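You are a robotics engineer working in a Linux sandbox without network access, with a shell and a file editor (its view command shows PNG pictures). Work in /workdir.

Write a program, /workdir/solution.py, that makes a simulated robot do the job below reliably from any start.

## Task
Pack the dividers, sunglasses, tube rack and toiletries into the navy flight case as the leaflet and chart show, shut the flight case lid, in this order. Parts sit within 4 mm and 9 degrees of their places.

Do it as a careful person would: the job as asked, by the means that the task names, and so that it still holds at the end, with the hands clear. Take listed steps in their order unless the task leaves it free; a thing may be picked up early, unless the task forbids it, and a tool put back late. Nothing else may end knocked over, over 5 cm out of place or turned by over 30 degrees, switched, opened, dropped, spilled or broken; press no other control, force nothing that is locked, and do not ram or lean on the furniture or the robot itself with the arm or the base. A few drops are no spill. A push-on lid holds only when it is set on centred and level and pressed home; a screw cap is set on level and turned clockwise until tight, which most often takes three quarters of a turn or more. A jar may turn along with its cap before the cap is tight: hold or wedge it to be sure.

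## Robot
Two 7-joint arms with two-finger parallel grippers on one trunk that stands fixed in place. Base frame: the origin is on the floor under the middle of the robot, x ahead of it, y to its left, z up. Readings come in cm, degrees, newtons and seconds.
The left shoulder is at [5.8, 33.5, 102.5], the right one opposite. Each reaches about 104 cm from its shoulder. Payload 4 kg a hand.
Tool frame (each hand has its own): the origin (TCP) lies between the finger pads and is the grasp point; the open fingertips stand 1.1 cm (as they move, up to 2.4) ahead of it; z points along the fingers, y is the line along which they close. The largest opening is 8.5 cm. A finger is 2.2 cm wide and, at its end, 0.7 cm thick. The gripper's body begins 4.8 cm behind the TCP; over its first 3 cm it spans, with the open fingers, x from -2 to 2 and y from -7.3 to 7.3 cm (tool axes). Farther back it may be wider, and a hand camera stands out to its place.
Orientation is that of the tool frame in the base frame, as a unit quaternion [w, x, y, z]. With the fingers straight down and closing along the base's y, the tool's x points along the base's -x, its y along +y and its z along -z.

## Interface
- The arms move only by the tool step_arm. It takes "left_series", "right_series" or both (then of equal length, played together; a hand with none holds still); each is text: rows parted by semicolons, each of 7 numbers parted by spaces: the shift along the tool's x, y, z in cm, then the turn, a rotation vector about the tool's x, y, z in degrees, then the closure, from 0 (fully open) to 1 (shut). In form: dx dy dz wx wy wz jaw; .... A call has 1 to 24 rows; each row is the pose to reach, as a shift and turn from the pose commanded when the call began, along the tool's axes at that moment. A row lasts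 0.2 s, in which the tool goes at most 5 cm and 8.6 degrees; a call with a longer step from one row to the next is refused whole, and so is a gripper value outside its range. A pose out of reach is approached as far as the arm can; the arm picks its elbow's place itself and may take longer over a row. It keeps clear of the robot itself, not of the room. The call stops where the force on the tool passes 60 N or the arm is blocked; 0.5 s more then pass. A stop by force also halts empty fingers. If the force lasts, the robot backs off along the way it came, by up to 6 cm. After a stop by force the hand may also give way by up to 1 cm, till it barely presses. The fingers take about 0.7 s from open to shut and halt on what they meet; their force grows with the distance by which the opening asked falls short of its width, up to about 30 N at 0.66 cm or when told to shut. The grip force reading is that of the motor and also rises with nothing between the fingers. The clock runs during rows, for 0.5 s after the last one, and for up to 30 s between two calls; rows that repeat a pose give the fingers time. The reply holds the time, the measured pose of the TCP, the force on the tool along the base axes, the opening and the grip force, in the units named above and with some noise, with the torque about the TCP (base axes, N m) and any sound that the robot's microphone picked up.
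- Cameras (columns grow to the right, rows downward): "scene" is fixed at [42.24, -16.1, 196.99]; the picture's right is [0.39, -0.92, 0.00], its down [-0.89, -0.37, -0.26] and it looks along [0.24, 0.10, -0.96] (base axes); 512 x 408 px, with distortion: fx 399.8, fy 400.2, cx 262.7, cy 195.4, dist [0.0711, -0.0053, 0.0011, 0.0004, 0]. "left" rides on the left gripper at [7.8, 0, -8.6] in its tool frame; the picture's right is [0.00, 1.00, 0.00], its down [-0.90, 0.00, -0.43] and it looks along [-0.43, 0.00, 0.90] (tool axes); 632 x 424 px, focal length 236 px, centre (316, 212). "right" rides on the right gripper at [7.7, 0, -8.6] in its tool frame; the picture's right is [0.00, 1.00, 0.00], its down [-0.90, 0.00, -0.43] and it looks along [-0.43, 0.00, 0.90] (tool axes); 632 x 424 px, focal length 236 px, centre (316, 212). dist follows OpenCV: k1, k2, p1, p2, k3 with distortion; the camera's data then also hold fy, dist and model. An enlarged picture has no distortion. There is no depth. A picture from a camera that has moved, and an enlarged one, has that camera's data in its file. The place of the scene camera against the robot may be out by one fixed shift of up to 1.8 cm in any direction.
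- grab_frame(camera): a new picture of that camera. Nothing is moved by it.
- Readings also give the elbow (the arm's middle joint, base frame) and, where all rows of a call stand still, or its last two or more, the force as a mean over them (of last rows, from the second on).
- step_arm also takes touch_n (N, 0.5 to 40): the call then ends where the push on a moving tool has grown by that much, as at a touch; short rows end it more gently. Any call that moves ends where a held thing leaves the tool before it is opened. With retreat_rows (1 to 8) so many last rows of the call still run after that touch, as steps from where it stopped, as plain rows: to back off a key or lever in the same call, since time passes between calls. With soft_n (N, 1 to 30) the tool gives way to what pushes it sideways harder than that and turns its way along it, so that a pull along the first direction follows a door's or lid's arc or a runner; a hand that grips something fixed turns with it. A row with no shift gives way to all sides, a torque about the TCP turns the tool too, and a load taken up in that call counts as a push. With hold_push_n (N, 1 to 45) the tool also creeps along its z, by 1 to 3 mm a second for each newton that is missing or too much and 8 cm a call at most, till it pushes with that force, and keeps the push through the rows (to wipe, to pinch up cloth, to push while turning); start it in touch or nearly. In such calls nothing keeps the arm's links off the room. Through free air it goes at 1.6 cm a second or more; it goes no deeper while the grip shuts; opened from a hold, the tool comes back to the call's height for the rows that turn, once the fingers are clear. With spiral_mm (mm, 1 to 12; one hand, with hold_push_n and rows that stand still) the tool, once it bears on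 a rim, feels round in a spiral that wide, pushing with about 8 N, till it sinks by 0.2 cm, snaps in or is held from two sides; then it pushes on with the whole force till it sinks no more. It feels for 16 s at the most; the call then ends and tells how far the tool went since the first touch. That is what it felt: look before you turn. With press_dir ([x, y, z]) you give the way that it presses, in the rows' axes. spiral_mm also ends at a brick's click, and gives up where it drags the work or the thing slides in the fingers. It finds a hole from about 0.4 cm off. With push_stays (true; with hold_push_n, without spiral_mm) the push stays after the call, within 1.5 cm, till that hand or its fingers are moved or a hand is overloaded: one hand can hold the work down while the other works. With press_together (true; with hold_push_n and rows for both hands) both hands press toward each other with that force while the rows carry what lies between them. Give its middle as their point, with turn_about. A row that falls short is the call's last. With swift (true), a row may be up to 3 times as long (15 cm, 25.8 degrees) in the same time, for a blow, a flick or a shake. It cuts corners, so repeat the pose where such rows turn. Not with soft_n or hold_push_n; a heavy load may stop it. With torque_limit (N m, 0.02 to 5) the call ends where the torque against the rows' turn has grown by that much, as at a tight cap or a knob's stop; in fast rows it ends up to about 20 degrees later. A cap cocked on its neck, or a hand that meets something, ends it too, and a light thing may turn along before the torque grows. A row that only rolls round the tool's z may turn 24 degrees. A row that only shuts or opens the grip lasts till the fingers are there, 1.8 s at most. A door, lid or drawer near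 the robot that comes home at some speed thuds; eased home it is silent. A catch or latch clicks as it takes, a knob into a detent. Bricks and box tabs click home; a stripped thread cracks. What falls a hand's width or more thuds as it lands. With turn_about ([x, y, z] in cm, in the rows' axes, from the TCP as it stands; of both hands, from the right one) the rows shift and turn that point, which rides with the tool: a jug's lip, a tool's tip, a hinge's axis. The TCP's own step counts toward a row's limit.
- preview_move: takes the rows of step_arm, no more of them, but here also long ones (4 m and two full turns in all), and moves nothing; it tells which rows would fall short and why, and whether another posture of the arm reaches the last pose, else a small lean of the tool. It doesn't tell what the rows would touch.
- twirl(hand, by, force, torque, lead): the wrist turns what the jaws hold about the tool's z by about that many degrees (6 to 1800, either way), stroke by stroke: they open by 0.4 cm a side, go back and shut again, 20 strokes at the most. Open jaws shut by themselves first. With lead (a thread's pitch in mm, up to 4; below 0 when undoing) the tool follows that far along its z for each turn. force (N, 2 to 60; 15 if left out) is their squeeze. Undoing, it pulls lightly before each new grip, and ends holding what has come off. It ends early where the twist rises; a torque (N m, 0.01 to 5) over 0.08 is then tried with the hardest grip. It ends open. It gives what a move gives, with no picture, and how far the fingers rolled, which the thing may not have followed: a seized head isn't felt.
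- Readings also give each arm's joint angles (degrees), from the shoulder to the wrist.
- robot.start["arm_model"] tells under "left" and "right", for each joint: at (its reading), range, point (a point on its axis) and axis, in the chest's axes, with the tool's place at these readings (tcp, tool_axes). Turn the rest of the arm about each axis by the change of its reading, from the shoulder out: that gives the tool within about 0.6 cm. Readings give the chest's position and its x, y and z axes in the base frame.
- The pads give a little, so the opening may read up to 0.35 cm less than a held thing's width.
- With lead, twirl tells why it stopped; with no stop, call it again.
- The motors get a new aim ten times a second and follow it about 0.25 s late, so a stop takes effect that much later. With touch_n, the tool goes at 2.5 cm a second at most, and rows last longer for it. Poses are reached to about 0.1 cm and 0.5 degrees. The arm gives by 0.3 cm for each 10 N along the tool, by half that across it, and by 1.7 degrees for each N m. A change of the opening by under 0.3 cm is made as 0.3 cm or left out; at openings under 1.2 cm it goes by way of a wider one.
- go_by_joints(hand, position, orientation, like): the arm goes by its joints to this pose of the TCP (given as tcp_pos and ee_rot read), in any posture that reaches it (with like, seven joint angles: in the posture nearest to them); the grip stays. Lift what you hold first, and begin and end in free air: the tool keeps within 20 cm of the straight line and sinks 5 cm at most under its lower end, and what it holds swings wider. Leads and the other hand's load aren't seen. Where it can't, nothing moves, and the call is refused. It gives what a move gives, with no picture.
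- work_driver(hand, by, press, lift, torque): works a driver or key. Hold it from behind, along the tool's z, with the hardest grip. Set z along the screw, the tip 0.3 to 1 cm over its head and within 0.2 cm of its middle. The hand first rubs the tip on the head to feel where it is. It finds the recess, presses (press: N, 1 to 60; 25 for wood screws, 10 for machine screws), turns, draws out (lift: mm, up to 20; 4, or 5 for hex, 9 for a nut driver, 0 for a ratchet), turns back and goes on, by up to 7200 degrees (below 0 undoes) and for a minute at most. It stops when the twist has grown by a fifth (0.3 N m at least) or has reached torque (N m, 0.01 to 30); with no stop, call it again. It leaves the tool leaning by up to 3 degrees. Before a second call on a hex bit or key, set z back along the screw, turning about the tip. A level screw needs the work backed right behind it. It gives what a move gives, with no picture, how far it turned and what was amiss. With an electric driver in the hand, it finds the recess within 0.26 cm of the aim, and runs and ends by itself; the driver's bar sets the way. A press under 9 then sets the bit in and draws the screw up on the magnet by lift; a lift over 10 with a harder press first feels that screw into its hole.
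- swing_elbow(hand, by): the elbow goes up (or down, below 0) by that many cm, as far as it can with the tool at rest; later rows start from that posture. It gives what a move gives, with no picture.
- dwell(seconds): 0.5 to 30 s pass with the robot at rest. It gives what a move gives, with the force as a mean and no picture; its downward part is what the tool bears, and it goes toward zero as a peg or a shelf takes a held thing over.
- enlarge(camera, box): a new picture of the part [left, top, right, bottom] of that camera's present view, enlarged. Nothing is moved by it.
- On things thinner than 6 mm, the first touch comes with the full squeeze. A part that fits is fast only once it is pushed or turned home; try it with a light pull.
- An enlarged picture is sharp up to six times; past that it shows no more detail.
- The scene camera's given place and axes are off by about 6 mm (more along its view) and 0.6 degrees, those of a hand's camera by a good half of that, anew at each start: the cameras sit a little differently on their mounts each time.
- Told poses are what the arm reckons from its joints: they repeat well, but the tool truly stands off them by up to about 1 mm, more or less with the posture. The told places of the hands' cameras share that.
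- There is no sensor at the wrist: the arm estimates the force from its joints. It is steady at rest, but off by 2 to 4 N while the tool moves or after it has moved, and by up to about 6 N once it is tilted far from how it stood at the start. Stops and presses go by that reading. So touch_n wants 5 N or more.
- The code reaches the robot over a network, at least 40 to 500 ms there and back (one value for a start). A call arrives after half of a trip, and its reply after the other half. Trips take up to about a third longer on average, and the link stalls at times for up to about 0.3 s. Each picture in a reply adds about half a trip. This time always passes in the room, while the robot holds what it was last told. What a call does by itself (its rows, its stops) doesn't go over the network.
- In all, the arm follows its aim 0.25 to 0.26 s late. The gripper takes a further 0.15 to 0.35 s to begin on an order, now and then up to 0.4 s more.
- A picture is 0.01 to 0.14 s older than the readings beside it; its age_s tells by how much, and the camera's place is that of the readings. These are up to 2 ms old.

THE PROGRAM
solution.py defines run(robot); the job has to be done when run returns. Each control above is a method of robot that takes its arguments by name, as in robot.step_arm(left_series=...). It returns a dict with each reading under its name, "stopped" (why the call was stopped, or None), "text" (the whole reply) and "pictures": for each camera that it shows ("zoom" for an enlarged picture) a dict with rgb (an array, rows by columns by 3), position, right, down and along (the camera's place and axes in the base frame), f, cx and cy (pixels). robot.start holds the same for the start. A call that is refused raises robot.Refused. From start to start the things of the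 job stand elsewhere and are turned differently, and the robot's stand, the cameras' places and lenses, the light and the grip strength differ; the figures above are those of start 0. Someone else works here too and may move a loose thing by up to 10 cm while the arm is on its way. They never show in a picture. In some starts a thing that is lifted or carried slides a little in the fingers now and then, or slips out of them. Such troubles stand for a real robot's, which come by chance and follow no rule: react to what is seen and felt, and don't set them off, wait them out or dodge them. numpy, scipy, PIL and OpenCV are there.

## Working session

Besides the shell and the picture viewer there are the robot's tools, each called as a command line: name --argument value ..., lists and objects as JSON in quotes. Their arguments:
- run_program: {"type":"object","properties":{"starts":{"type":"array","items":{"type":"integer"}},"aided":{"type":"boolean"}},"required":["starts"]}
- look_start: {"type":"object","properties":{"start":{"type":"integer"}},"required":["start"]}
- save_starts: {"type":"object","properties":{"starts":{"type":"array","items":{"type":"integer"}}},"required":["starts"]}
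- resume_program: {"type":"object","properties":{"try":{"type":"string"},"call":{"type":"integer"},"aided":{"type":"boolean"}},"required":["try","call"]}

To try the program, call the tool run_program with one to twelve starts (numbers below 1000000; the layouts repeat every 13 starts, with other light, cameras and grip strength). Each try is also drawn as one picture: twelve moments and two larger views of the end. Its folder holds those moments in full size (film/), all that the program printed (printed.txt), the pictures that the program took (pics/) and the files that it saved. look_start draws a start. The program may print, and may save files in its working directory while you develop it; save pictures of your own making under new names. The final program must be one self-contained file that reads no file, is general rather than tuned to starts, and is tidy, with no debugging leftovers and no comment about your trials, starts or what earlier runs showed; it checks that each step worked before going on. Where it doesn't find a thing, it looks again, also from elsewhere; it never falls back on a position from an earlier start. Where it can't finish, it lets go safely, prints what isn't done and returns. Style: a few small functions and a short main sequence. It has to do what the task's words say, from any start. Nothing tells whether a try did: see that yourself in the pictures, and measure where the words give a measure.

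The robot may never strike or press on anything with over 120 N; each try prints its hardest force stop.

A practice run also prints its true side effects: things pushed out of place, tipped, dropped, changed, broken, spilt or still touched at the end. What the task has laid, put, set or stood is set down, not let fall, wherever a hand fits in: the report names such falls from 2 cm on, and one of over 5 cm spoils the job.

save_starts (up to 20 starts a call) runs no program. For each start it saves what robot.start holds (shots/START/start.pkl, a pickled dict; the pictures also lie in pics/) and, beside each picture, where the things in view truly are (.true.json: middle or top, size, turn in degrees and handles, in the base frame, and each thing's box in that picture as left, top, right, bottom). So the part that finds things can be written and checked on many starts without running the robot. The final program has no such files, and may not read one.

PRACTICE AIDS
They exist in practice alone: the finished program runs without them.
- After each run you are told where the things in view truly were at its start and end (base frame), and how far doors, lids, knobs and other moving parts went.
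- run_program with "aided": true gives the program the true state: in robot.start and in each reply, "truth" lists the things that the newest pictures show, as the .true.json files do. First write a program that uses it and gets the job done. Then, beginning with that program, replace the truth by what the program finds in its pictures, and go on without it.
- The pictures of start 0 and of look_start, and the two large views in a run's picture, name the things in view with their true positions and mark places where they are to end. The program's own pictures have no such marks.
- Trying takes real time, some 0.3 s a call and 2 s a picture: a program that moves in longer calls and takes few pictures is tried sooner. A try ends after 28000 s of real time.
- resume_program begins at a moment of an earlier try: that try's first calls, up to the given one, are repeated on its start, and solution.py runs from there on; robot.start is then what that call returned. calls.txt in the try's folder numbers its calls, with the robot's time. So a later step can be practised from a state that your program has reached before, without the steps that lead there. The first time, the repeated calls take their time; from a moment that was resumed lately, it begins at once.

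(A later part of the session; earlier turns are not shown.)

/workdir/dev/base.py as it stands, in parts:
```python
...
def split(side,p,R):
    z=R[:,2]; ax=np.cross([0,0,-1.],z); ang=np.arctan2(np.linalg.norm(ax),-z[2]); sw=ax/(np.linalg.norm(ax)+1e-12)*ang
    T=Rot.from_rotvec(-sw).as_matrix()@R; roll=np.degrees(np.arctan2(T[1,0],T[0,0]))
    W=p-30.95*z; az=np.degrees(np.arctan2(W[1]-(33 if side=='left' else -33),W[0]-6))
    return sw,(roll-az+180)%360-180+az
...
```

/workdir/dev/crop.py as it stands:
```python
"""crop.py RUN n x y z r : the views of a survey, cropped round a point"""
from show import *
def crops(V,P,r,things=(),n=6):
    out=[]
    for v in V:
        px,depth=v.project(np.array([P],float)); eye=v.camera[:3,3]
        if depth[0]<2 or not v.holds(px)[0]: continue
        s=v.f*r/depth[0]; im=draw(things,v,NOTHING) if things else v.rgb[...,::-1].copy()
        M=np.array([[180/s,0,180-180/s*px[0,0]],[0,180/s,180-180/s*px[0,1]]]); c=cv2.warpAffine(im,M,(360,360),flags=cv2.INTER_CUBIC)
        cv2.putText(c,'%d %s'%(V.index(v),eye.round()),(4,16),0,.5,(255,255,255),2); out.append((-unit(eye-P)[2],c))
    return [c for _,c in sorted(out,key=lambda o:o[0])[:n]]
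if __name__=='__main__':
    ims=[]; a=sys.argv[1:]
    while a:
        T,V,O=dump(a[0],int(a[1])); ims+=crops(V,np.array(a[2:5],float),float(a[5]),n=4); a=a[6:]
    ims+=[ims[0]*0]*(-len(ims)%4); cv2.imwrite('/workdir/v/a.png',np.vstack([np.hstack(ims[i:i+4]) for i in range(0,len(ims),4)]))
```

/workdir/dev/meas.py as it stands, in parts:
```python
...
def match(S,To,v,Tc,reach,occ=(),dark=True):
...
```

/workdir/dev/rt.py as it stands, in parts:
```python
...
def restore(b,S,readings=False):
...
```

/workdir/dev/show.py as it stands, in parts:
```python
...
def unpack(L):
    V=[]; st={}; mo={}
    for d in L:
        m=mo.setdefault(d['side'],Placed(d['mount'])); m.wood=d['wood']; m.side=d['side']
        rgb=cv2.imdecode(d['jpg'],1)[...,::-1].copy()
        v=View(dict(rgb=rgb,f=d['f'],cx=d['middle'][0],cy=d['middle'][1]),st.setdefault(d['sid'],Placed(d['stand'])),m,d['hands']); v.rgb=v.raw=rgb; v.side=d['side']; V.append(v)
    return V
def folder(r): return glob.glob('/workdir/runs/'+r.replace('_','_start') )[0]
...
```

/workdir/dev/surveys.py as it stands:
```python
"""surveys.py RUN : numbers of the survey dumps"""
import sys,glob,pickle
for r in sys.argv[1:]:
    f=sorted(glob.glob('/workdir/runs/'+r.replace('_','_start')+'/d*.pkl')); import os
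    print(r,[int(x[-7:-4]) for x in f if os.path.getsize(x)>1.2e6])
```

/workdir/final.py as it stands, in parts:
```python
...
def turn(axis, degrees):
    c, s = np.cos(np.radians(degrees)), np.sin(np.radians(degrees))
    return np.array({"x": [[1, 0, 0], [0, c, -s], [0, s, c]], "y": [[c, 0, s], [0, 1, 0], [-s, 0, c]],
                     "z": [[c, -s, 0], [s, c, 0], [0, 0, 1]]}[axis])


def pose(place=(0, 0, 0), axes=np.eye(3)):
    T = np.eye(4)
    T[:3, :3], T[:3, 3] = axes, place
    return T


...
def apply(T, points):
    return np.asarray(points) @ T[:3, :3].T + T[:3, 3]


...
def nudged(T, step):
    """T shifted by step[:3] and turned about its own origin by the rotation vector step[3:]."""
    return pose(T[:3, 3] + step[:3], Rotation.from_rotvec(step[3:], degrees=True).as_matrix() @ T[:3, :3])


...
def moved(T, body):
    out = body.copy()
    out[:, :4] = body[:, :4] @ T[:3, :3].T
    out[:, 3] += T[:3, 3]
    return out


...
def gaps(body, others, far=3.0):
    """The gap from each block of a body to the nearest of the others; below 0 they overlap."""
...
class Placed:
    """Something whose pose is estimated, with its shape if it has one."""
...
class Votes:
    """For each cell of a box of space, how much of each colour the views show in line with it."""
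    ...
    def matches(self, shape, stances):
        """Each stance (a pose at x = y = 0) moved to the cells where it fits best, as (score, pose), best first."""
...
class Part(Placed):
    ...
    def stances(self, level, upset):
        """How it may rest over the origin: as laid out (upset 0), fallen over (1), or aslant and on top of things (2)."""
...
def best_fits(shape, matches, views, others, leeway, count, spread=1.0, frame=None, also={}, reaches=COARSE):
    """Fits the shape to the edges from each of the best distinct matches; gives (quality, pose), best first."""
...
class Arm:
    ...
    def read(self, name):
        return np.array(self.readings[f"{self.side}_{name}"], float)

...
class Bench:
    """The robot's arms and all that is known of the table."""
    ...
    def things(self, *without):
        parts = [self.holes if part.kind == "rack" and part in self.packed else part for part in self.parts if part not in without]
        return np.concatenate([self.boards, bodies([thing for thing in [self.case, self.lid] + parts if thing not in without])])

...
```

View /workdir/v/a.png

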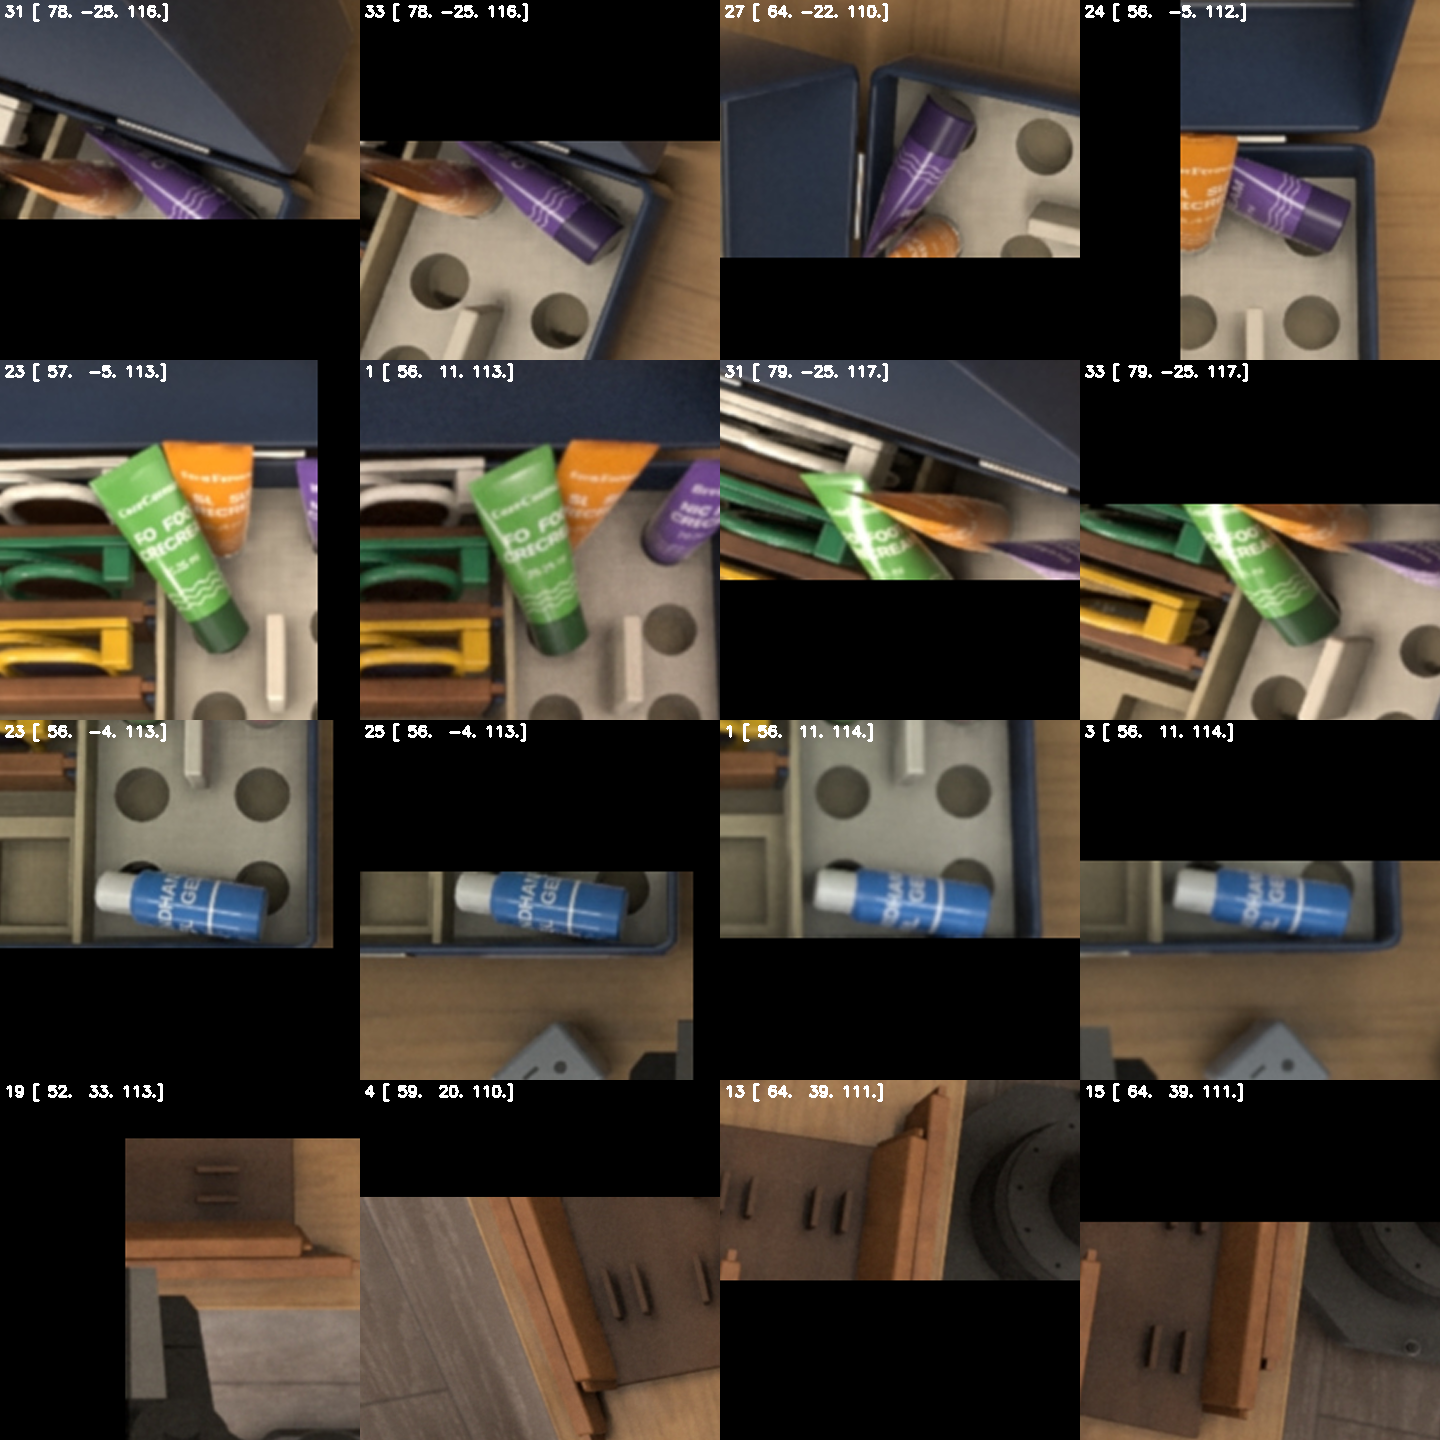

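```bash
cd /workdir/dev; export OMP_NUM_THREADS=1 OPENBLAS_NUM_THREADS=1; grep -n "def tube_shape" -A22 ../src/b_shapes.py; grep -n "def bottle_shape" -A8 ../src/b_shapes.py; grep -n "class Shape" -A62 ../src/b_shapes.py | head -90
cat > t_find.py <<'E'
from show import *
import rt
from t_route import R
from rt import Bench,restore
def load(run,n):
    d=pickle.load(open(folder(run)+'/d%03d.pkl'%n,'rb')); b=Bench(R); restore(b,d['state'],True); return b,unpack(d['views'])
if __name__=='__main__':
  for run,n,i,P in (('035_127',62,8,(76.2,-8.4,77.4)),('035_135',68,9,(73.3,1,78.7))):
    b,V=load(run,n); p=b.parts[i]; p.pose=None
    votes=Votes(V,(44,-62,b.level+.2),(104,58,b.level+9.5),.4,b.things())
    m=votes.matches(p.shape,p.stances(b.level,2)); print(run,[(round(float(s),2),apply(T,p.shape.centre).round(1).tolist()) for s,T in m[:3]])
    for q,T in best_fits(p.shape,m,V,b.things(),LOOSE,32): print(round(q,2),apply(T,p.shape.centre),T[:3,2],T[:3,0],gaps(moved(T,p.shape.body),b.things()).min())
E
timeout 500 python t_find.py
```

```text
179:def tube_shape(colour, cap, height):
180-    """On its cap, with the crimp along x."""
181-    third, crimp = (height - 2) / 3, circle(1.76, height, depth=0.07, count=8)
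182-    rings = [circle(1.18, 2.0), circle(1.3, 2 + 0.6 * third, depth=1.1), circle(1.44, 2 + 1.25 * third, depth=0.89), crimp]
183-    return Shape([(cap, lathe((1.02, 0), (1.18, 0.18), (1.18, 2.0))), (colour, np.vstack(rings))],
184-                 [drum(1.2, 0, 2 + third), block(-1.55, 1.55, -0.95, 0.95, 2 + third, 2 + 2 * third),
185-                  block(-1.75, 1.75, -0.6, 0.6, 2 + 2 * third, height)], [(colour, crimp, UP)], 0.15)
186-
187-
188-def bottle_shape(colour, cap, stripe, neck, cap_radius, height):
189-    shoulder_rings = [(1.2, neck - 0.35), (0.8, neck)] if cap_radius < 1.2 else [(1.2, neck)]
190-    outlines = [(colour, circle(1.23, stripe + s * 0.07), circle(1, 0)) for s in (1, -1)]
191-    outlines += [(cap, circle(cap_radius - 0.2, height), UP)] * (cap != "white")
192-    return Shape([(colour, lathe((1.1, 0), (1.2, 0.1), *shoulder_rings)),
193-                  (cap, lathe((cap_radius, neck), (cap_radius, height - 0.2), (cap_radius - 0.2, height)))],
194-                 [drum(1.2, 0, neck), drum(cap_radius, neck, height)], outlines, 0.15)
195-
196-
197-def pot_shape(colour, top, bottom, radius, height):
198-    return Shape([(colour, lathe((radius - 0.1, 0), (radius, 0.1), (radius, height - 0.2), (radius - 0.2, height))),
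199-                  (top, lathe((radius - 0.25, height - 0.6), (radius - 0.25, height - 0.04)))], [drum(radius, 0, height)],
200-                 [(top, circle(radius - 0.2, height), UP), (bottom, circle(radius - 0.1, 0), -UP)] * (top != colour), 0.15)
201-
188:def bottle_shape(colour, cap, stripe, neck, cap_radius, height):
189-    shoulder_rings = [(1.2, neck - 0.35), (0.8, neck)] if cap_radius < 1.2 else [(1.2, neck)]
190-    outlines = [(colour, circle(1.23, stripe + s * 0.07), circle(1, 0)) for s in (1, -1)]
191-    outlines += [(cap, circle(cap_radius - 0.2, height), UP)] * (cap != "white")
192-    return Shape([(colour, lathe((1.1, 0), (1.2, 0.1), *shoulder_rings)),
193-                  (cap, lathe((cap_radius, neck), (cap_radius, height - 0.2), (cap_radius - 0.2, height)))],
194-                 [drum(1.2, 0, neck), drum(cap_radius, neck, height)], outlines, 0.15)
195-
196-
25:class Shape:
26-    """How a thing looks: convex pieces (colour, corners) and outlines (colour, corners, normals) on its faces.
27-
28-    The edges of both are sampled every step; an edge shows where it is a silhouette or a sharp fold.
29-    Lines printed on its sides are easily taken for its lettering, so they serve only for fine fitting.
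30-    """
31-
32-    def __init__(self, pieces, body, outlines=(), step=0.2):
33-        self.body, self.pieces = np.concatenate(body), pieces
34-        self.corners = np.vstack([corners for _, corners in pieces])
35-        self.centre = (self.corners.min(0) + self.corners.max(0)) / 2
36-        self.radius = np.linalg.norm(self.corners - self.centre, axis=1).max()
37-        hulls = [ConvexHull(corners) for _, corners in pieces]
38-        planes = [np.unique(hull.equations.round(5), axis=0) for hull in hulls]
39-        self.planes, self.firsts = np.vstack(planes), np.cumsum([0] + [len(p) for p in planes[:-1]])
40-        edges = [(a, b, normal, normal, COLOURS.index(colour), -1) for colour, loop, normals in outlines
41-                 for a, b, normal in zip(loop, np.roll(loop, -1, 0), np.broadcast_to(normals, loop.shape))]
42-        for k, (hull, (colour, corners)) in enumerate(zip(hulls, pieces)):
43-            for face, corner in np.argwhere(hull.neighbors > np.arange(hull.nsimplex)[:, None]):
44-                normals = hull.equations[[face, hull.neighbors[face, corner]], :3]
45-                if colour and normals[0] @ normals[1] < 0.9999:
46-                    edges.append((*corners[np.delete(hull.simplices[face], corner)], *normals, COLOURS.index(colour), k))
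47-        a, b, n1, n2, colour, piece = map(np.array, zip(*edges))
48-        length = np.linalg.norm(b - a, axis=1)
49-        count = np.maximum(length / step, 1).astype(int)
50-        of = np.repeat(np.arange(len(a)), count)
51-        points = a[of] + (b - a)[of] * np.concatenate([(np.arange(n) + 0.5) / n for n in count])[:, None]
52-        alike = np.array([COLOURS.index(c) if c else -1 for c, _ in pieces]) == colour[of, None]
53-        sunk = self.depths(points) < np.where(alike & (piece[of, None] >= 0), 0.012, -0.03)
54-        keep = ~(sunk & (piece[of, None] != np.arange(len(pieces)))).any(1)
55-        of = of[keep]
56-        self.points, self.ways, self.n1, self.n2, self.colour = points[keep], unit(b - a)[of], n1[of], n2[of], colour[of]
57-        self.length, self.printed = (length / count)[of], (piece[of] < 0) & (self.n1[:, 2] == 0)
58-        self.sharp = (piece[of] < 0) | ((self.n1 * self.n2).sum(1) < 0.1)
59-
60-    def depths(self, points):
61-        """How far each point is outside each piece."""
62-        return np.maximum.reduceat(points @ self.planes[:, :3].T + self.planes[:, 3], self.firsts, axis=1)
63-
64-    @cached_property
65-    def probes(self):
66-        """Points inside the shape for each of its colours, and points just round it."""
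67-        margin, count = np.clip(0.11 * self.radius, 0.55, 1.6), int(min(22 * self.radius, 150))
68-        points = np.random.default_rng(0).uniform(self.corners.min(0) - 2 * margin, self.corners.max(0) + 2 * margin, (24000, 3))
69-        depths = np.vstack([self.depths(some) for some in np.split(points, 48)])
70-        colours = np.array([COLOURS.index(colour) for colour, _ in self.pieces])
71-        lens = colours == COLOURS.index("lens")
72-        last = (depths < 0.1 * lens)[:, ::-1].argmax(1)
73-        within = np.where(depths.min(1) < 0, colours[::-1][last], -1)
74-        return ({colour: points[within == colour][:count] for colour in set(colours[~lens])},
75-                points[abs(depths.min(1) - margin) < 0.3 * margin][:count])
76-
77-    def seen_from(self, eye):
78-        """The edge samples that show from a point, and which of them are silhouettes."""
79-        way = eye - self.points
80-        front1, front2 = (self.n1 * way).sum(1) > 0, (self.n2 * way).sum(1) > 0
81-        i = np.flatnonzero((front1 != front2) | (self.sharp & front1))
82-        here = self.points[i] @ self.planes[:, :3].T + self.planes[:, 3] + 0.025
83-        there = self.planes[:, :3] @ eye + self.planes[:, 3] + 0.025
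84-        t = here / (here - there + 1e-12)
85-        enter = np.maximum.reduceat(np.where(here > 0, np.where(there > 0, 2, t), 0), self.firsts, axis=1)
86-        leave = np.minimum.reduceat(np.where(there > 0, t, 1), self.firsts, axis=1)
87-        i = i[~(enter < leave).any(1)]
035_127 [(0.31, [76.0, -8.0, 77.3]), (0.3, [76.0, -8.4, 76.5]), (0.3, [75.6, -8.0, 78.0])]
0.42 [75.52 -8.29 77.64] [0.29 0.93 0.22] [-0.    0.23 -0.97] -0.4958574311894104
0.37 [75.34 -8.15 78.38] [0.15 0.84 0.53] [ 0.6   0.35 -0.72] -1.3983469236958188
0.36 [75.38 -8.15 78.34] [0.17 0.84 0.51] [-0.58 -0.34  0.74] -1.3225817854922253
0.36 [75.94 -8.38 76.88] [ 0.48  0.86 -0.19] [-0.77  0.51  0.39] -2.2118769863121734
0.35 [76.27 -7.58 77.07] [ 0.49  0.86 -0.16] [ 0.67 -0.49 -0.56] -1.7338391783483202
035_135 [(0.26, [73.6, 2.0, 79.6]), (0.26, [74.0, 2.0, 79.6]), (0.26, [73.6, 2.4, 79.6])]
0.29 [72.3   1.13 77.98] [-0.65 -0.41 -0.64] [-0.46  0.88 -0.1 ] -1.2534442826537995
0.28 [72.19  0.89 78.18] [-0.65 -0.51 -0.55] [ 0.51 -0.84  0.18] -0.8612538607936662
0.28 [72.59  1.37 77.85] [-0.54 -0.37 -0.76] [-0.82  0.45  0.36] -2.2297408319664633
0.24 [72.44  3.34 75.97] [ 0.24  0.81 -0.53] [ 0.96 -0.13  0.24] -1.7074131401667356
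0.23 [72.18  3.3  75.94] [ 0.16  0.82 -0.55] [ 0.88 -0.37 -0.3 ] -1.780192466545273
```

```bash
cd /workdir/runs; python - <<'E'
import glob,re
for f in sorted(glob.glob('0[23]*_start*/log.txt')):
    L=open(f).read().split('\n'); out=[]; 
    for l in L:
        m=re.match(r'  found (.+?) 2 (\S+) (\[.*?\])',l)
        if m: out.append('F:%s %s'%(m[1],m[2]))
        m=re.match(r'Looking again: the (.+) is not to be seen\.',l)
        if m: out.append('N:'+m[1])
    if out: print(f[:-8].replace('start',''),*['%s x%d'%(o,out.count(o)) for o in dict.fromkeys(out)][:4],sep=' | ')
E
grep -vE "^lid|refine|missing \[\]" 035_start126/log.txt | head -48 | cut -c1-165
```

```text
020_33 | F:yellow sunglasses 0.55 x1
020_38 | F:white sunglasses 0.5 x2 | N:green sunglasses x7
020_42 | N:white sunglasses x2
021_41 | N:mint tin x6
021_43 | F:hand gel 0.68 x1
021_45 | N:sun cream x10
021_47 | N:divider x11
021_50 | F:lip balm 0.57 x1
025_62 | F:green sunglasses 0.56 x1
025_64 | F:white sunglasses 0.54 x1 | F:yellow sunglasses 0.55 x1
025_68 | F:green sunglasses 0.49 x1 | F:yellow sunglasses 0.5 x1
027_80 | N:white sunglasses x5
028_80 | F:green sunglasses 0.54 x1
032_94 | N:tube rack x2
032_97 | F:white sunglasses 0.68 x1
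034_119 | F:green sunglasses 0.51 x1
034_120 | N:tube rack x2
035_126 | N:divider x1 | F:divider 0.45 x1
035_127 | N:night cream x14
035_128 | F:hand gel 0.66 x1
035_129 | F:tube rack 0.76 x1 | F:foot cream 0.48 x1
035_132 | F:eye drops 0.6 x1
035_134 | N:mint tin x14
035_135 | N:foot cream x14
divider left at [55.11 31.89 76.16] grip [-0.43  0.    4.09] 1.1 0.0 t16 h85 r90 cost 0.23 2.6
  confirm 0.61 [0.08 0.08] #3@229
  gripped 1.12 of 1.1 40.6 [-0.4 -2.4 -3.5]
  measure [0.64] hold [ 0.04  0.04 -0.01  0.   -0.09 -0.28] #4@239
  put t16 h-89 r-90 ease 0.0 gap 0.85 reach 69.87
DROP divider [55.7 30.7 82.1]
   width 0.0
Looking again: the divider slipped in the fingers.
  review divider 0.05 360.5 
  review divider 0.26 244.36 
missing ['divider', 'divider']
  gripped 4.41 of 4.3 40.4 [-1.3  3.1  1.2]
  lid end [-0.01  0.03  0.18  0.08  0.01  0.06] [-2.6  0.9  3.8]
  case [ 0.15  0.03 -0.    0.   -0.   -0.02]
Looking again: the divider is not to be seen.
  review divider 0.1 230.71 
  found divider 2 0.45 [52.03 31.1  75.97] [0.01 0.46 0.89]
missing ['divider']
divider left at [52.03 31.1  75.97] grip [-0.43  0.    4.09] 1.1 0.0 t31 h-32 r-97 cost 0.47 2.6
  confirm 0.44 [0.12 4.23] #10@709
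   way round 0.44 0.45 [  3.03 179.95]
   stop stopped in row 15 (left hand): the force on the tool changed by as much as was asked; the commanded pose now l
   stop stopped in row 11 (left hand): the force on the tool changed by as much as was asked; the commanded pose now l
  MISSED [-0.31  0.25  0.67]
divider left at [52.14 31.08 75.95] grip [-3.43  0.    4.09] 1.1 0.8 t29 h-38 r-96 cost 0.41 2.6
  confirm 0.15 [0.59 3.66] #11@732
Looking again: the divider is not where it was.
  review divider 0.12 335.71 
  found divider 1 0.54 [50.8  31.24 75.11] [ 0.01 -1.    0.07]
  found divider 1 0.52 [47.94 28.19 74.83] [-0.01  1.   -0.05]
  gripped 4.41 of 4.3 41.4 [-1.4  2.   1.5]
  eased 4.41 20.0
  lid end [ 0.04 -0.01 -0.05  0.04 -0.15  0.11] [-3.7  1.8 -6.2]
  case [ 0.43  0.05 -0.    0.01 -0.01  0.17]
  gripped 4.41 of 4.3 40.0 [-1.4 -1.7  0.9]
  lid end [-0.04  0.02  0.08  0.03 -0.13 -0.06] [-1.8  0.7  2.9]
  case [ 0.05  0.03 -0.    0.   -0.   -0.07]
  gripped 4.41 of 4.3 40.8 [-1.4  3.   1.8]
  eased 4.41 19.5
  lid end [-0.03  0.13 -0.1   0.03  0.23  0.37] [-3.5 -1.2 -1.9]
  case [ 0.14  0.05 -0.   -0.   -0.01  0.67]
  gripped 4.41 of 4.3 40.9 [-1.1 -0.4  1.7]
  lid end [-0.02  0.02  0.02  0.39 -0.12 -0.03] [-1.4  0.1 -1. ]
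  case [ 0.03  0.04 -0.    0.   -0.    0.01]
  gripped 4.41 of 4.3 40.6 [-2.3  2.   0.8]
  eased 4.41 5.0
  lid end [-0.09  0.01 -0.05  0.02  0.13  0.05] [-4.4  1.1 -4.7]
  case [ 0.15  0.05 -0.    0.   -0.01  0.24]
```

```bash
cd /workdir/dev; export OMP_NUM_THREADS=1 OPENBLAS_NUM_THREADS=1; sed -n '/^class View/,/^class Votes/p' ../src/c_vision.py; python surveys.py 035_129 035_132 021_45 021_43 021_50 021_47 034_119 032_97
```

```text
class View:
    """A picture, with the tool's pose (stand) and the camera's mount that it was taken from."""

    def __init__(self, picture, stand, mount, hands):
        self.stand, self.mount, self.hands = stand, mount, hands
        self.f, self.middle = picture["f"], np.array([picture["cx"], picture["cy"]])
        self.rgb, self.size = cv2.GaussianBlur(picture["rgb"], (0, 0), 0.8), np.array(picture["rgb"].shape[1::-1])

    @property
    def camera(self):
        return self.stand.pose @ self.mount.pose

    def project(self, points):
        local = apply(inv(self.camera), points)
        return local[..., :2] / np.maximum(local[..., 2:], 0.1) * self.f + self.middle, local[..., 2]

    def rays(self, pixels):
        return np.c_[(pixels - self.middle) / self.f, np.ones(len(pixels))] @ self.camera[:3, :3].T

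    def holds(self, pixels, border=3):
        return ((pixels > border) & (pixels < self.size - border)).all(-1)

    def bins(self, rgb):
        """The bins of these colours' shades, measured against the table top as this camera sees it."""
        cells = ((shades(rgb) - self.mount.wood - SHADE_LOW) / SHADE_STEP).astype(np.int32)
        return np.ravel_multi_index(np.moveaxis(cells, -1, 0), SHADE_BINS, mode="clip")

    def open_depths(self, others):
        """For every fourth pixel, how far the view is clear of the hands and the other blocks."""
        pixels = np.indices(self.size // 4 + 1).transpose(1, 2, 0) * 4.0 + 2
        eye, rays = self.camera[:3, 3], np.array_split(self.rays(pixels.reshape(-1, 2)), 16)
        depths = [np.minimum(first_hit(eye, some, self.hands, 0.3), first_hit(eye, some, others)) for some in rays]
        return np.concatenate(depths).reshape(pixels.shape[:2])


def wood_shade(views):
    """The shade of the table top, which fills most of these views."""
    values = np.vstack([shades(view.rgb[::6, ::6]).reshape(-1, 3) for view in views])
    return np.median(values[(abs(values - [0.26, -0.42, 4.9]) < [0.2, 0.2, 0.7]).all(1)], axis=0)


def facing(views, thing):
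    """The views that have some of the thing in them."""
    def has(view):
        pixel, depth = view.project(apply(thing.pose, thing.shape.centre))
        return depth > 0 and view.holds(pixel, -0.6 * thing.shape.radius * view.f / depth)
    return [view for view in views if has(view)]


def showing(thing, view, others):
    """The thing's edge samples that a view should show, and which of them are silhouettes."""
    eye = view.camera[:3, 3]
    i, rim = thing.shape.seen_from(apply(inv(thing.pose), eye))
    points = apply(thing.pose, thing.shape.points[i])
    pixels, depth = view.project(points)
    shows = view.holds(pixels) & (depth > 2)
    shows[shows] = ((first_hit(eye, points[shows] - eye, view.hands, 0.1) > 1 - 0.3 / depth[shows])
                    & (first_hit(eye, points[shows] - eye, others) > 1 - 0.15 / depth[shows]))
    return i[shows], rim[shows]


def match_edges(thing, view, i, rim, reach):
    """For each edge sample, the plane through the eye and the picture's edge nearby, and how sure that edge is."""
    shape, axes = thing.shape, thing.pose[:3, :3]
    points = apply(thing.pose, shape.points[i])
    pixels, depth = view.project(points)
    lengthwise = unit(view.project(points + 0.02 * shape.ways[i] @ axes.T)[0] - pixels)
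    across = lengthwise[:, ::-1] * [-1, 1]
    outward = view.project(points + 0.02 * (shape.n1[i] + shape.n2[i]) @ axes.T)[0] - pixels
    across *= np.where((across * outward).sum(1) < 0, -1, 1)[:, None]
    spread = np.maximum(reach * view.f / depth, 1.2)[:, None]
    stride = np.maximum(spread / 6, 1)
    steps = np.arange(-14.0, 15.0) * stride
    line = pixels[:, None] + steps[..., None] * across[:, None]
    rgb = sum(cv2.remap(view.rgb, (line + k * lengthwise[:, None] - 0.5).astype(np.float32), None, cv2.INTER_LINEAR,
                        borderMode=cv2.BORDER_REPLICATE) / np.float32(3) for k in (-2, 0, 2))
    profile = np.log(rgb + 25)
    slope = np.linalg.norm(profile[:, 2:] - profile[:, :-2], axis=2)
    own = colour_table()[1][shape.colour[i, None], view.bins(rgb)]
    inside, outside = own[:, :-4], own[:, 4:]
    likeness = np.where(rim[:, None], inside * (1 - 0.6 * outside), np.maximum(inside, outside))
    peak = (slope[:, 1:-1] >= np.maximum(slope[:, 2:], slope[:, :-2])) & (abs(steps[:, 2:-2]) < 2 * spread)
    clear = np.clip(slope[:, 1:-1] / 0.2 - 0.15, 0, 1.5)
    score = peak * np.sqrt(clear) * (0.2 + likeness) * np.exp(-0.5 * (steps[:, 2:-2] / spread) ** 2)
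    row, best = np.arange(len(i)), score.argmax(1)
    a, b, c = (slope[row, best + k] for k in range(3))
    shift = steps[row, best + 2] + stride[:, 0] * np.clip(0.5 * (a - c) / (a - 2 * b + c - 1e-9), -1, 1)
    found = pixels + shift[:, None] * across
    normals = unit(cross(view.rays(found), view.rays(found + 10 * lengthwise)))
    sure = (score[row, best] > 0) * np.minimum(clear[row, best], 1) * (0.2 + 0.8 * likeness[row, best])
    return points, normals, sure, depth / view.f


def springs(placed, leeway, frame=None):
    """What holds a pose near its estimate, given its leeway along and about the axes of a frame (its own, or another)."""
    frame = placed.pose if frame is None else frame
    lever = np.eye(6)
    lever[:3, 3:] = np.radians(cross(np.eye(3), frame[:3, 3] - placed.pose[:3, 3])).T
    scaled = np.kron(np.eye(2), frame[:3, :3].T) @ lever / np.array(leeway, float)[:, None]
    return {placed: scaled.T @ scaled}


def fit(things, views, free, reaches, others):
    """Moves the poses in free (each with its springs) till the things' edges lie on the pictures'.

    Gives for each thing how well its edges are met, from 0 to 1, and how much edge was to be seen.
    """
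    slots = {placed: np.arange(6 * k, 6 * k + 6) for k, placed in enumerate(free)}
    before = {placed: placed.pose for placed in free}
    stiffness = block_diag(*free.values())
    for round_, reach in enumerate(reaches):
        if round_ % 3 == 0:
            blocks = {thing: np.concatenate([others] + [t.body for t in things if t is not thing]) for thing in things}
            sights = [(thing, view, *showing(thing, view, blocks[thing])) for thing in things for view in facing(views, thing)]
        met, terms = {thing: np.zeros(2) for thing in things}, []
        for thing, view, i, rim in (sight for sight in sights if (~sight[0].shape.printed[sight[2]]).sum() > 3):
            i, rim = (values[~thing.shape.printed[i] | (reach < 0.22)] for values in (i, rim))
            points, normals, sure, pixel = match_edges(thing, view, i, rim, reach)
            miss = (normals * (points - view.camera[:3, 3])).sum(1)
            slant = (unit(points - view.camera[:3, 3]) @ thing.pose[:3, :3] * thing.shape.ways[i]).sum(1)
            length, noise = thing.shape.length[i] * np.minimum(3 - 3 * slant ** 2, 1), np.hypot(0.03, 0.7 * pixel)
            met[thing] += length @ (sure * np.exp(-0.5 * (miss / (1.5 * noise)) ** 2)), length.sum()
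            columns, slopes = [np.zeros(0, int)], [np.zeros((len(i), 0))]
            for placed, sign, frame in ((thing, 1, np.eye(4)), (view.stand, -1, np.eye(4)), (view.mount, -1, view.stand.pose)):
                if placed in slots:
                    n, arm = normals @ frame[:3, :3], apply(inv(frame), points) - placed.pose[:3, 3]
                    columns.append(slots[placed])
                    slopes.append(sign * np.c_[n, np.radians(cross(arm, n))])
            terms.append((np.concatenate(columns), np.hstack(slopes), miss, sure * length / noise ** 2, noise))
        home, step = np.concatenate([offset(placed.pose, before[placed]) for placed in free]), np.zeros(len(stiffness))
        for width in (0.8, 0.5, 0.4, 0.3):
            hessian, pull = stiffness.copy(), stiffness @ home
            for columns, slopes, miss, weight, noise in terms:
                weighted = slopes.T * (weight / (1 + ((miss + slopes @ step[columns]) / np.maximum(width * reach, 0.6 * noise)) ** 2))
                hessian[np.ix_(columns, columns)] += weighted @ slopes
                pull[columns] -= weighted @ miss
            step = np.linalg.solve(hessian, pull)
        for placed, slot in slots.items():
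            placed.pose = nudged(placed.pose, step[slot])
    return {thing: (good / (total + 3), total) for thing, (good, total) in met.items()}


class Votes:
035_129 [1, 44, 54, 74, 141]
035_132 [1, 17, 104, 135]
021_45 [1, 46, 48, 51, 53, 56, 58, 61, 63, 66, 68]
021_43 [1, 57, 79, 123]
021_50 [1, 83, 85, 87, 89, 91, 93, 95, 97, 99, 101, 103]
021_47 [1, 11, 14, 16, 19, 21, 24, 26, 29, 31, 34, 36]
034_119 [1, 29, 76, 137]
032_97 [1, 23, 55, 70, 136]
```

```bash
cd /workdir/dev; export OMP_NUM_THREADS=1 OPENBLAS_NUM_THREADS=1
cat > t_x.py <<'E'
from t_find import *
from crop import crops
from rt import *
def stances(self,level):
    out=[]
    for roll,spin in itertools.product(range(0,181,20),range(0,self.twin or 1,45)):
        rest=pose(axes=turn("x",roll)@turn("z",spin))@pose(-self.shape.centre); low=apply(rest,self.shape.corners)[:,2].min()
        out+=[pose((level+rise-low)*UP,turn("z",yaw))@rest for yaw in range(0,360,15) for rise in np.arange(.1,5.5,.7)]
    return out
ims=[]
for run,n,i in (('035_127',62,8),('035_135',68,9),('035_129',74,9),('021_45',46,7)):
    b,V=load(run,n); p=b.parts[i]; p.pose=None; t0=time.process_time()
    votes=Votes(V,(44,-62,b.level+.2),(104,58,b.level+9.5),.4,b.things())
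    m=votes.matches(p.shape,stances(p,b.level)); print(run,'%.0fs'%(time.process_time()-t0),[(round(float(s),2),apply(T,p.shape.centre).round(1).tolist(),T[:3,2].round(1).tolist()) for s,T in m[:2]])
    for lee in (LOOSE,[1,1,1,10,10,10]):
        F=best_fits(p.shape,m,V,b.things(),lee,32)
        for q,T in F[:2]: print('  ',round(q,2),apply(T,p.shape.centre),T[:3,2],T[:3,0],'%.2f'%gaps(moved(T,p.shape.body),b.things()).min(),'%.0fs'%(time.process_time()-t0))
    T=F[0][1]; t=Placed(T,p.shape); t.name=p.name; c=crops(V,apply(T,p.shape.centre),7,[t],4); ims+=c+[c[0]*0]*(4-len(c))
cv2.imwrite('/workdir/v/a.png',np.vstack([np.hstack(ims[i:i+4]) for i in range(0,len(ims),4)]))
E
timeout 570 python t_x.py
```

```text
035_127 14s [(0.31, [76.0, -7.2, 77.3], [0.3, 1.0, 0.2]), (0.31, [75.6, -7.6, 76.7], [0.3, 1.0, -0.2])]
   0.37 [75.73 -7.91 77.54] [0.32 0.94 0.11] [-0.04 -0.11  0.99] -0.45 16s
   0.35 [76.26 -7.59 77.09] [ 0.49  0.85 -0.17] [-0.64  0.49  0.59] -1.72 16s
   0.35 [76.27 -7.59 77.09] [ 0.49  0.85 -0.16] [-0.65  0.49  0.59] -1.71 18s
   0.35 [76.14 -7.22 77.43] [0.37 0.93 0.03] [-0.21  0.05  0.98] -1.34 18s
035_135 13s [(0.28, [74.0, 2.0, 79.7], [0.8, 0.4, 0.5]), (0.26, [74.0, 2.0, 79.7], [0.8, 0.4, 0.5])]
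   0.29 [72.83  1.48 79.09] [0.62 0.47 0.63] [-0.21  0.87 -0.45] -1.06 15s
   0.27 [72.65  1.22 78.51] [-0.7  -0.47 -0.53] [ 0.43 -0.88  0.22] -0.59 15s
   0.31 [72.71  1.36 78.94] [0.63 0.46 0.62] [-0.23  0.88 -0.42] -1.09 17s
   0.27 [72.65  1.22 78.5 ] [-0.7  -0.47 -0.53] [ 0.43 -0.88  0.21] -0.59 17s
035_129 14s [(0.36, [68.8, -10.4, 81.1], [0.0, 0.0, 1.0]), (0.36, [68.8, -10.4, 81.1], [0.0, 0.0, 1.0])]
   0.44 [ 68.76 -10.31  80.31] [ 0.01 -0.    1.  ] [ 0.02 -1.   -0.  ] -0.02 17s
   0.28 [ 68.67 -10.28  78.86] [-0.05  0.01 -1.  ] [0.05 1.   0.01] -1.49 17s
   0.44 [ 68.76 -10.31  80.3 ] [ 0.01 -0.    1.  ] [ 0.02 -1.   -0.  ] -0.02 19s
   0.28 [ 68.67 -10.28  78.86] [-0.05  0.01 -1.  ] [0.04 1.   0.01] -1.49 19s
021_45 15s [(0.3, [101.6, 16.8, 76.0], [-0.3, 1.0, -0.2]), (0.27, [76.0, -1.2, 76.4], [0.3, 1.0, -0.2])]
   0.29 [99.34 53.43 77.58] [0.61 0.27 0.75] [-0.69 -0.29  0.67] -3.39 17s
   0.23 [102.87  16.33  74.58] [-0.01  0.99 -0.17] [-0.99  0.01  0.14] -2.26 17s
   0.19 [102.38  16.32  75.23] [-0.21  0.97  0.1 ] [-0.96 -0.22  0.17] -1.86 18s
   0.17 [101.02  -6.25  81.94] [0.5  0.07 0.86] [-0.68 -0.58  0.45] -2.31 18s
```

View /workdir/v/a.png

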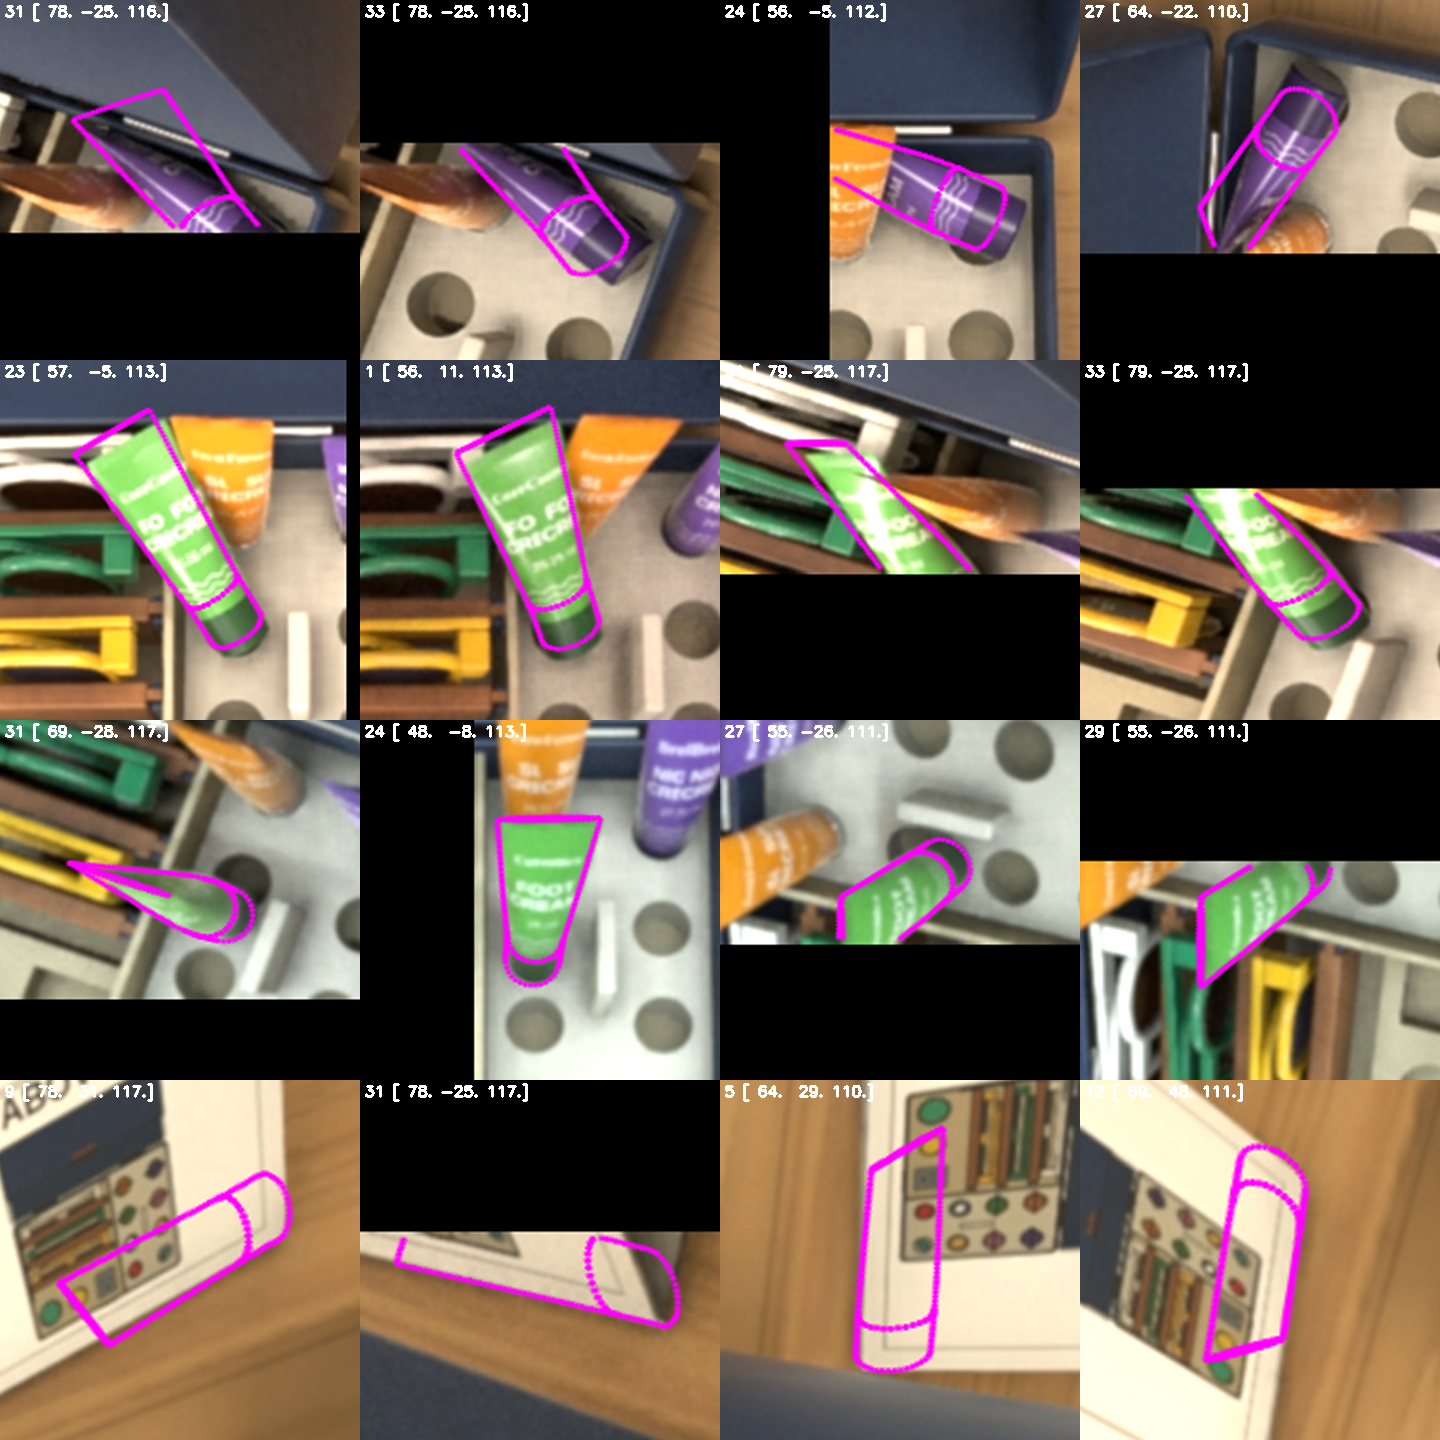

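```bash
cd /workdir/dev; export OMP_NUM_THREADS=1 OPENBLAS_NUM_THREADS=1
cat > t_x.py <<'E'
from t_find import *
from crop import crops
from rt import *
def stances(self,level):
    out=[]
    for roll,spin in itertools.product(range(0,181,20),range(0,self.twin or 1,45)):
        rest=pose(axes=turn("x",roll)@turn("z",spin))@pose(-self.shape.centre); low=apply(rest,self.shape.corners)[:,2].min()
        out+=[pose((level+rise-low)*UP,turn("z",yaw))@rest for yaw in range(0,360,15) for rise in np.arange(.1,5.5,.7)]
    return out
JOLTS=np.random.default_rng(0).normal(0,[.3,.3,.7,8,8,25],(3,30,6))
def polish(shape,fits,V,others):
    def worth(r): return r[0]+0.15*min(gaps(moved(r[1],shape.body),others).min()+0.4,0)
    for jolts in JOLTS:
        fits=sorted(fits,key=worth,reverse=True)[:2]
        starts=[(1,T@pose(shape.centre)@nudged(np.eye(4),j)@pose(-shape.centre)) for _,T in fits for j in jolts]
        fits+=best_fits(shape,starts,V,others,[1,1,1,8,8,8],99,0,reaches=COARSE[1:])
        print('     ',*['%.2f'%q for q,_ in sorted(fits,key=worth,reverse=True)[:4]])
    return sorted(fits,key=worth,reverse=True)
ims=[]
for run,n,i in (('035_127',62,8),('035_127',67,8),('035_135',68,9),('035_135',73,9),('021_45',46,7)):
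    b,V=load(run,n); p=b.parts[i]; p.pose=None; t0=time.process_time()
    votes=Votes(V,(44,-62,b.level+.2),(90,58,b.level+9.5),.4,b.things())
    m=votes.matches(p.shape,stances(p,b.level)); print(run,'%.0fs'%(time.process_time()-t0),[(round(float(s),2),apply(T,p.shape.centre).round(1).tolist(),T[:3,2].round(1).tolist()) for s,T in m[:2]])
    F=best_fits(p.shape,m,V,b.things(),LOOSE,32); F=polish(p.shape,F,V,b.things())
    for q,T in F[:1]: print('  ',round(q,2),apply(T,p.shape.centre),T[:3,2],T[:3,0],'%.2f'%gaps(moved(T,p.shape.body),b.things()).min(),'%.0fs'%(time.process_time()-t0))
    T=F[0][1]; t=Placed(T,p.shape); t.name=p.name; c=crops(V,apply(T,p.shape.centre),7,[t],4); ims+=(c+[c[0]*0]*(4-len(c)))*(n not in (67,73))
cv2.imwrite('/workdir/v/a.png',np.vstack([np.hstack(ims[i:i+4]) for i in range(0,len(ims),4)]))
E
timeout 570 python t_x.py
```

```text
035_127 12s [(0.31, [76.0, -7.2, 77.3], [0.3, 1.0, 0.2]), (0.31, [75.6, -7.6, 76.7], [0.3, 1.0, -0.2])]
      0.42 0.41 0.41 0.41
      0.42 0.42 0.41 0.41
      0.42 0.42 0.41 0.41
   0.42 [75.58 -8.37 77.38] [0.33 0.94 0.1 ] [ 0.04 -0.12  0.99] -0.32 26s
035_127 12s [(0.24, [76.4, -7.6, 76.6], [0.5, 0.9, -0.2]), (0.24, [76.4, -6.8, 77.2], [0.3, 1.0, 0.2])]
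      0.26 0.27 0.27 0.26
      0.26 0.27 0.26 0.27
      0.29 0.29 0.26 0.26
   0.29 [75.61 -8.43 77.31] [0.33 0.94 0.1 ] [ 0.15 -0.16  0.98] -0.39 24s
035_135 12s [(0.28, [74.0, 2.0, 79.7], [0.8, 0.4, 0.5]), (0.26, [74.0, 2.0, 79.7], [0.8, 0.4, 0.5])]
      0.54 0.54 0.54 0.53
      0.54 0.54 0.54 0.54
      0.54 0.54 0.54 0.54
   0.54 [72.42  1.06 78.53] [0.68 0.44 0.59] [-0.27  0.9  -0.35] -1.22 29s
035_135 12s [(0.23, [74.0, 2.0, 79.7], [0.8, 0.4, 0.5]), (0.23, [74.0, 2.0, 79.7], [0.8, 0.4, 0.5])]
      0.33 0.33 0.28 0.32
      0.35 0.33 0.38 0.33
      0.37 0.35 0.33 0.37
   0.37 [74.03  2.37 80.36] [-0.63 -0.37 -0.68] [-0.03 -0.87  0.5 ] -0.99 23s
021_45 12s [(0.27, [76.0, -1.2, 76.4], [0.3, 1.0, -0.2]), (0.27, [76.0, -5.6, 76.0], [0.3, -1.0, -0.2])]
      0.21 0.20 0.20 0.20
      0.21 0.22 0.21 0.21
      0.21 0.22 0.22 0.19
   0.21 [75.68 12.58 78.16] [-0.02 -1.    0.05] [0.11 0.04 0.99] -1.01 27s
```

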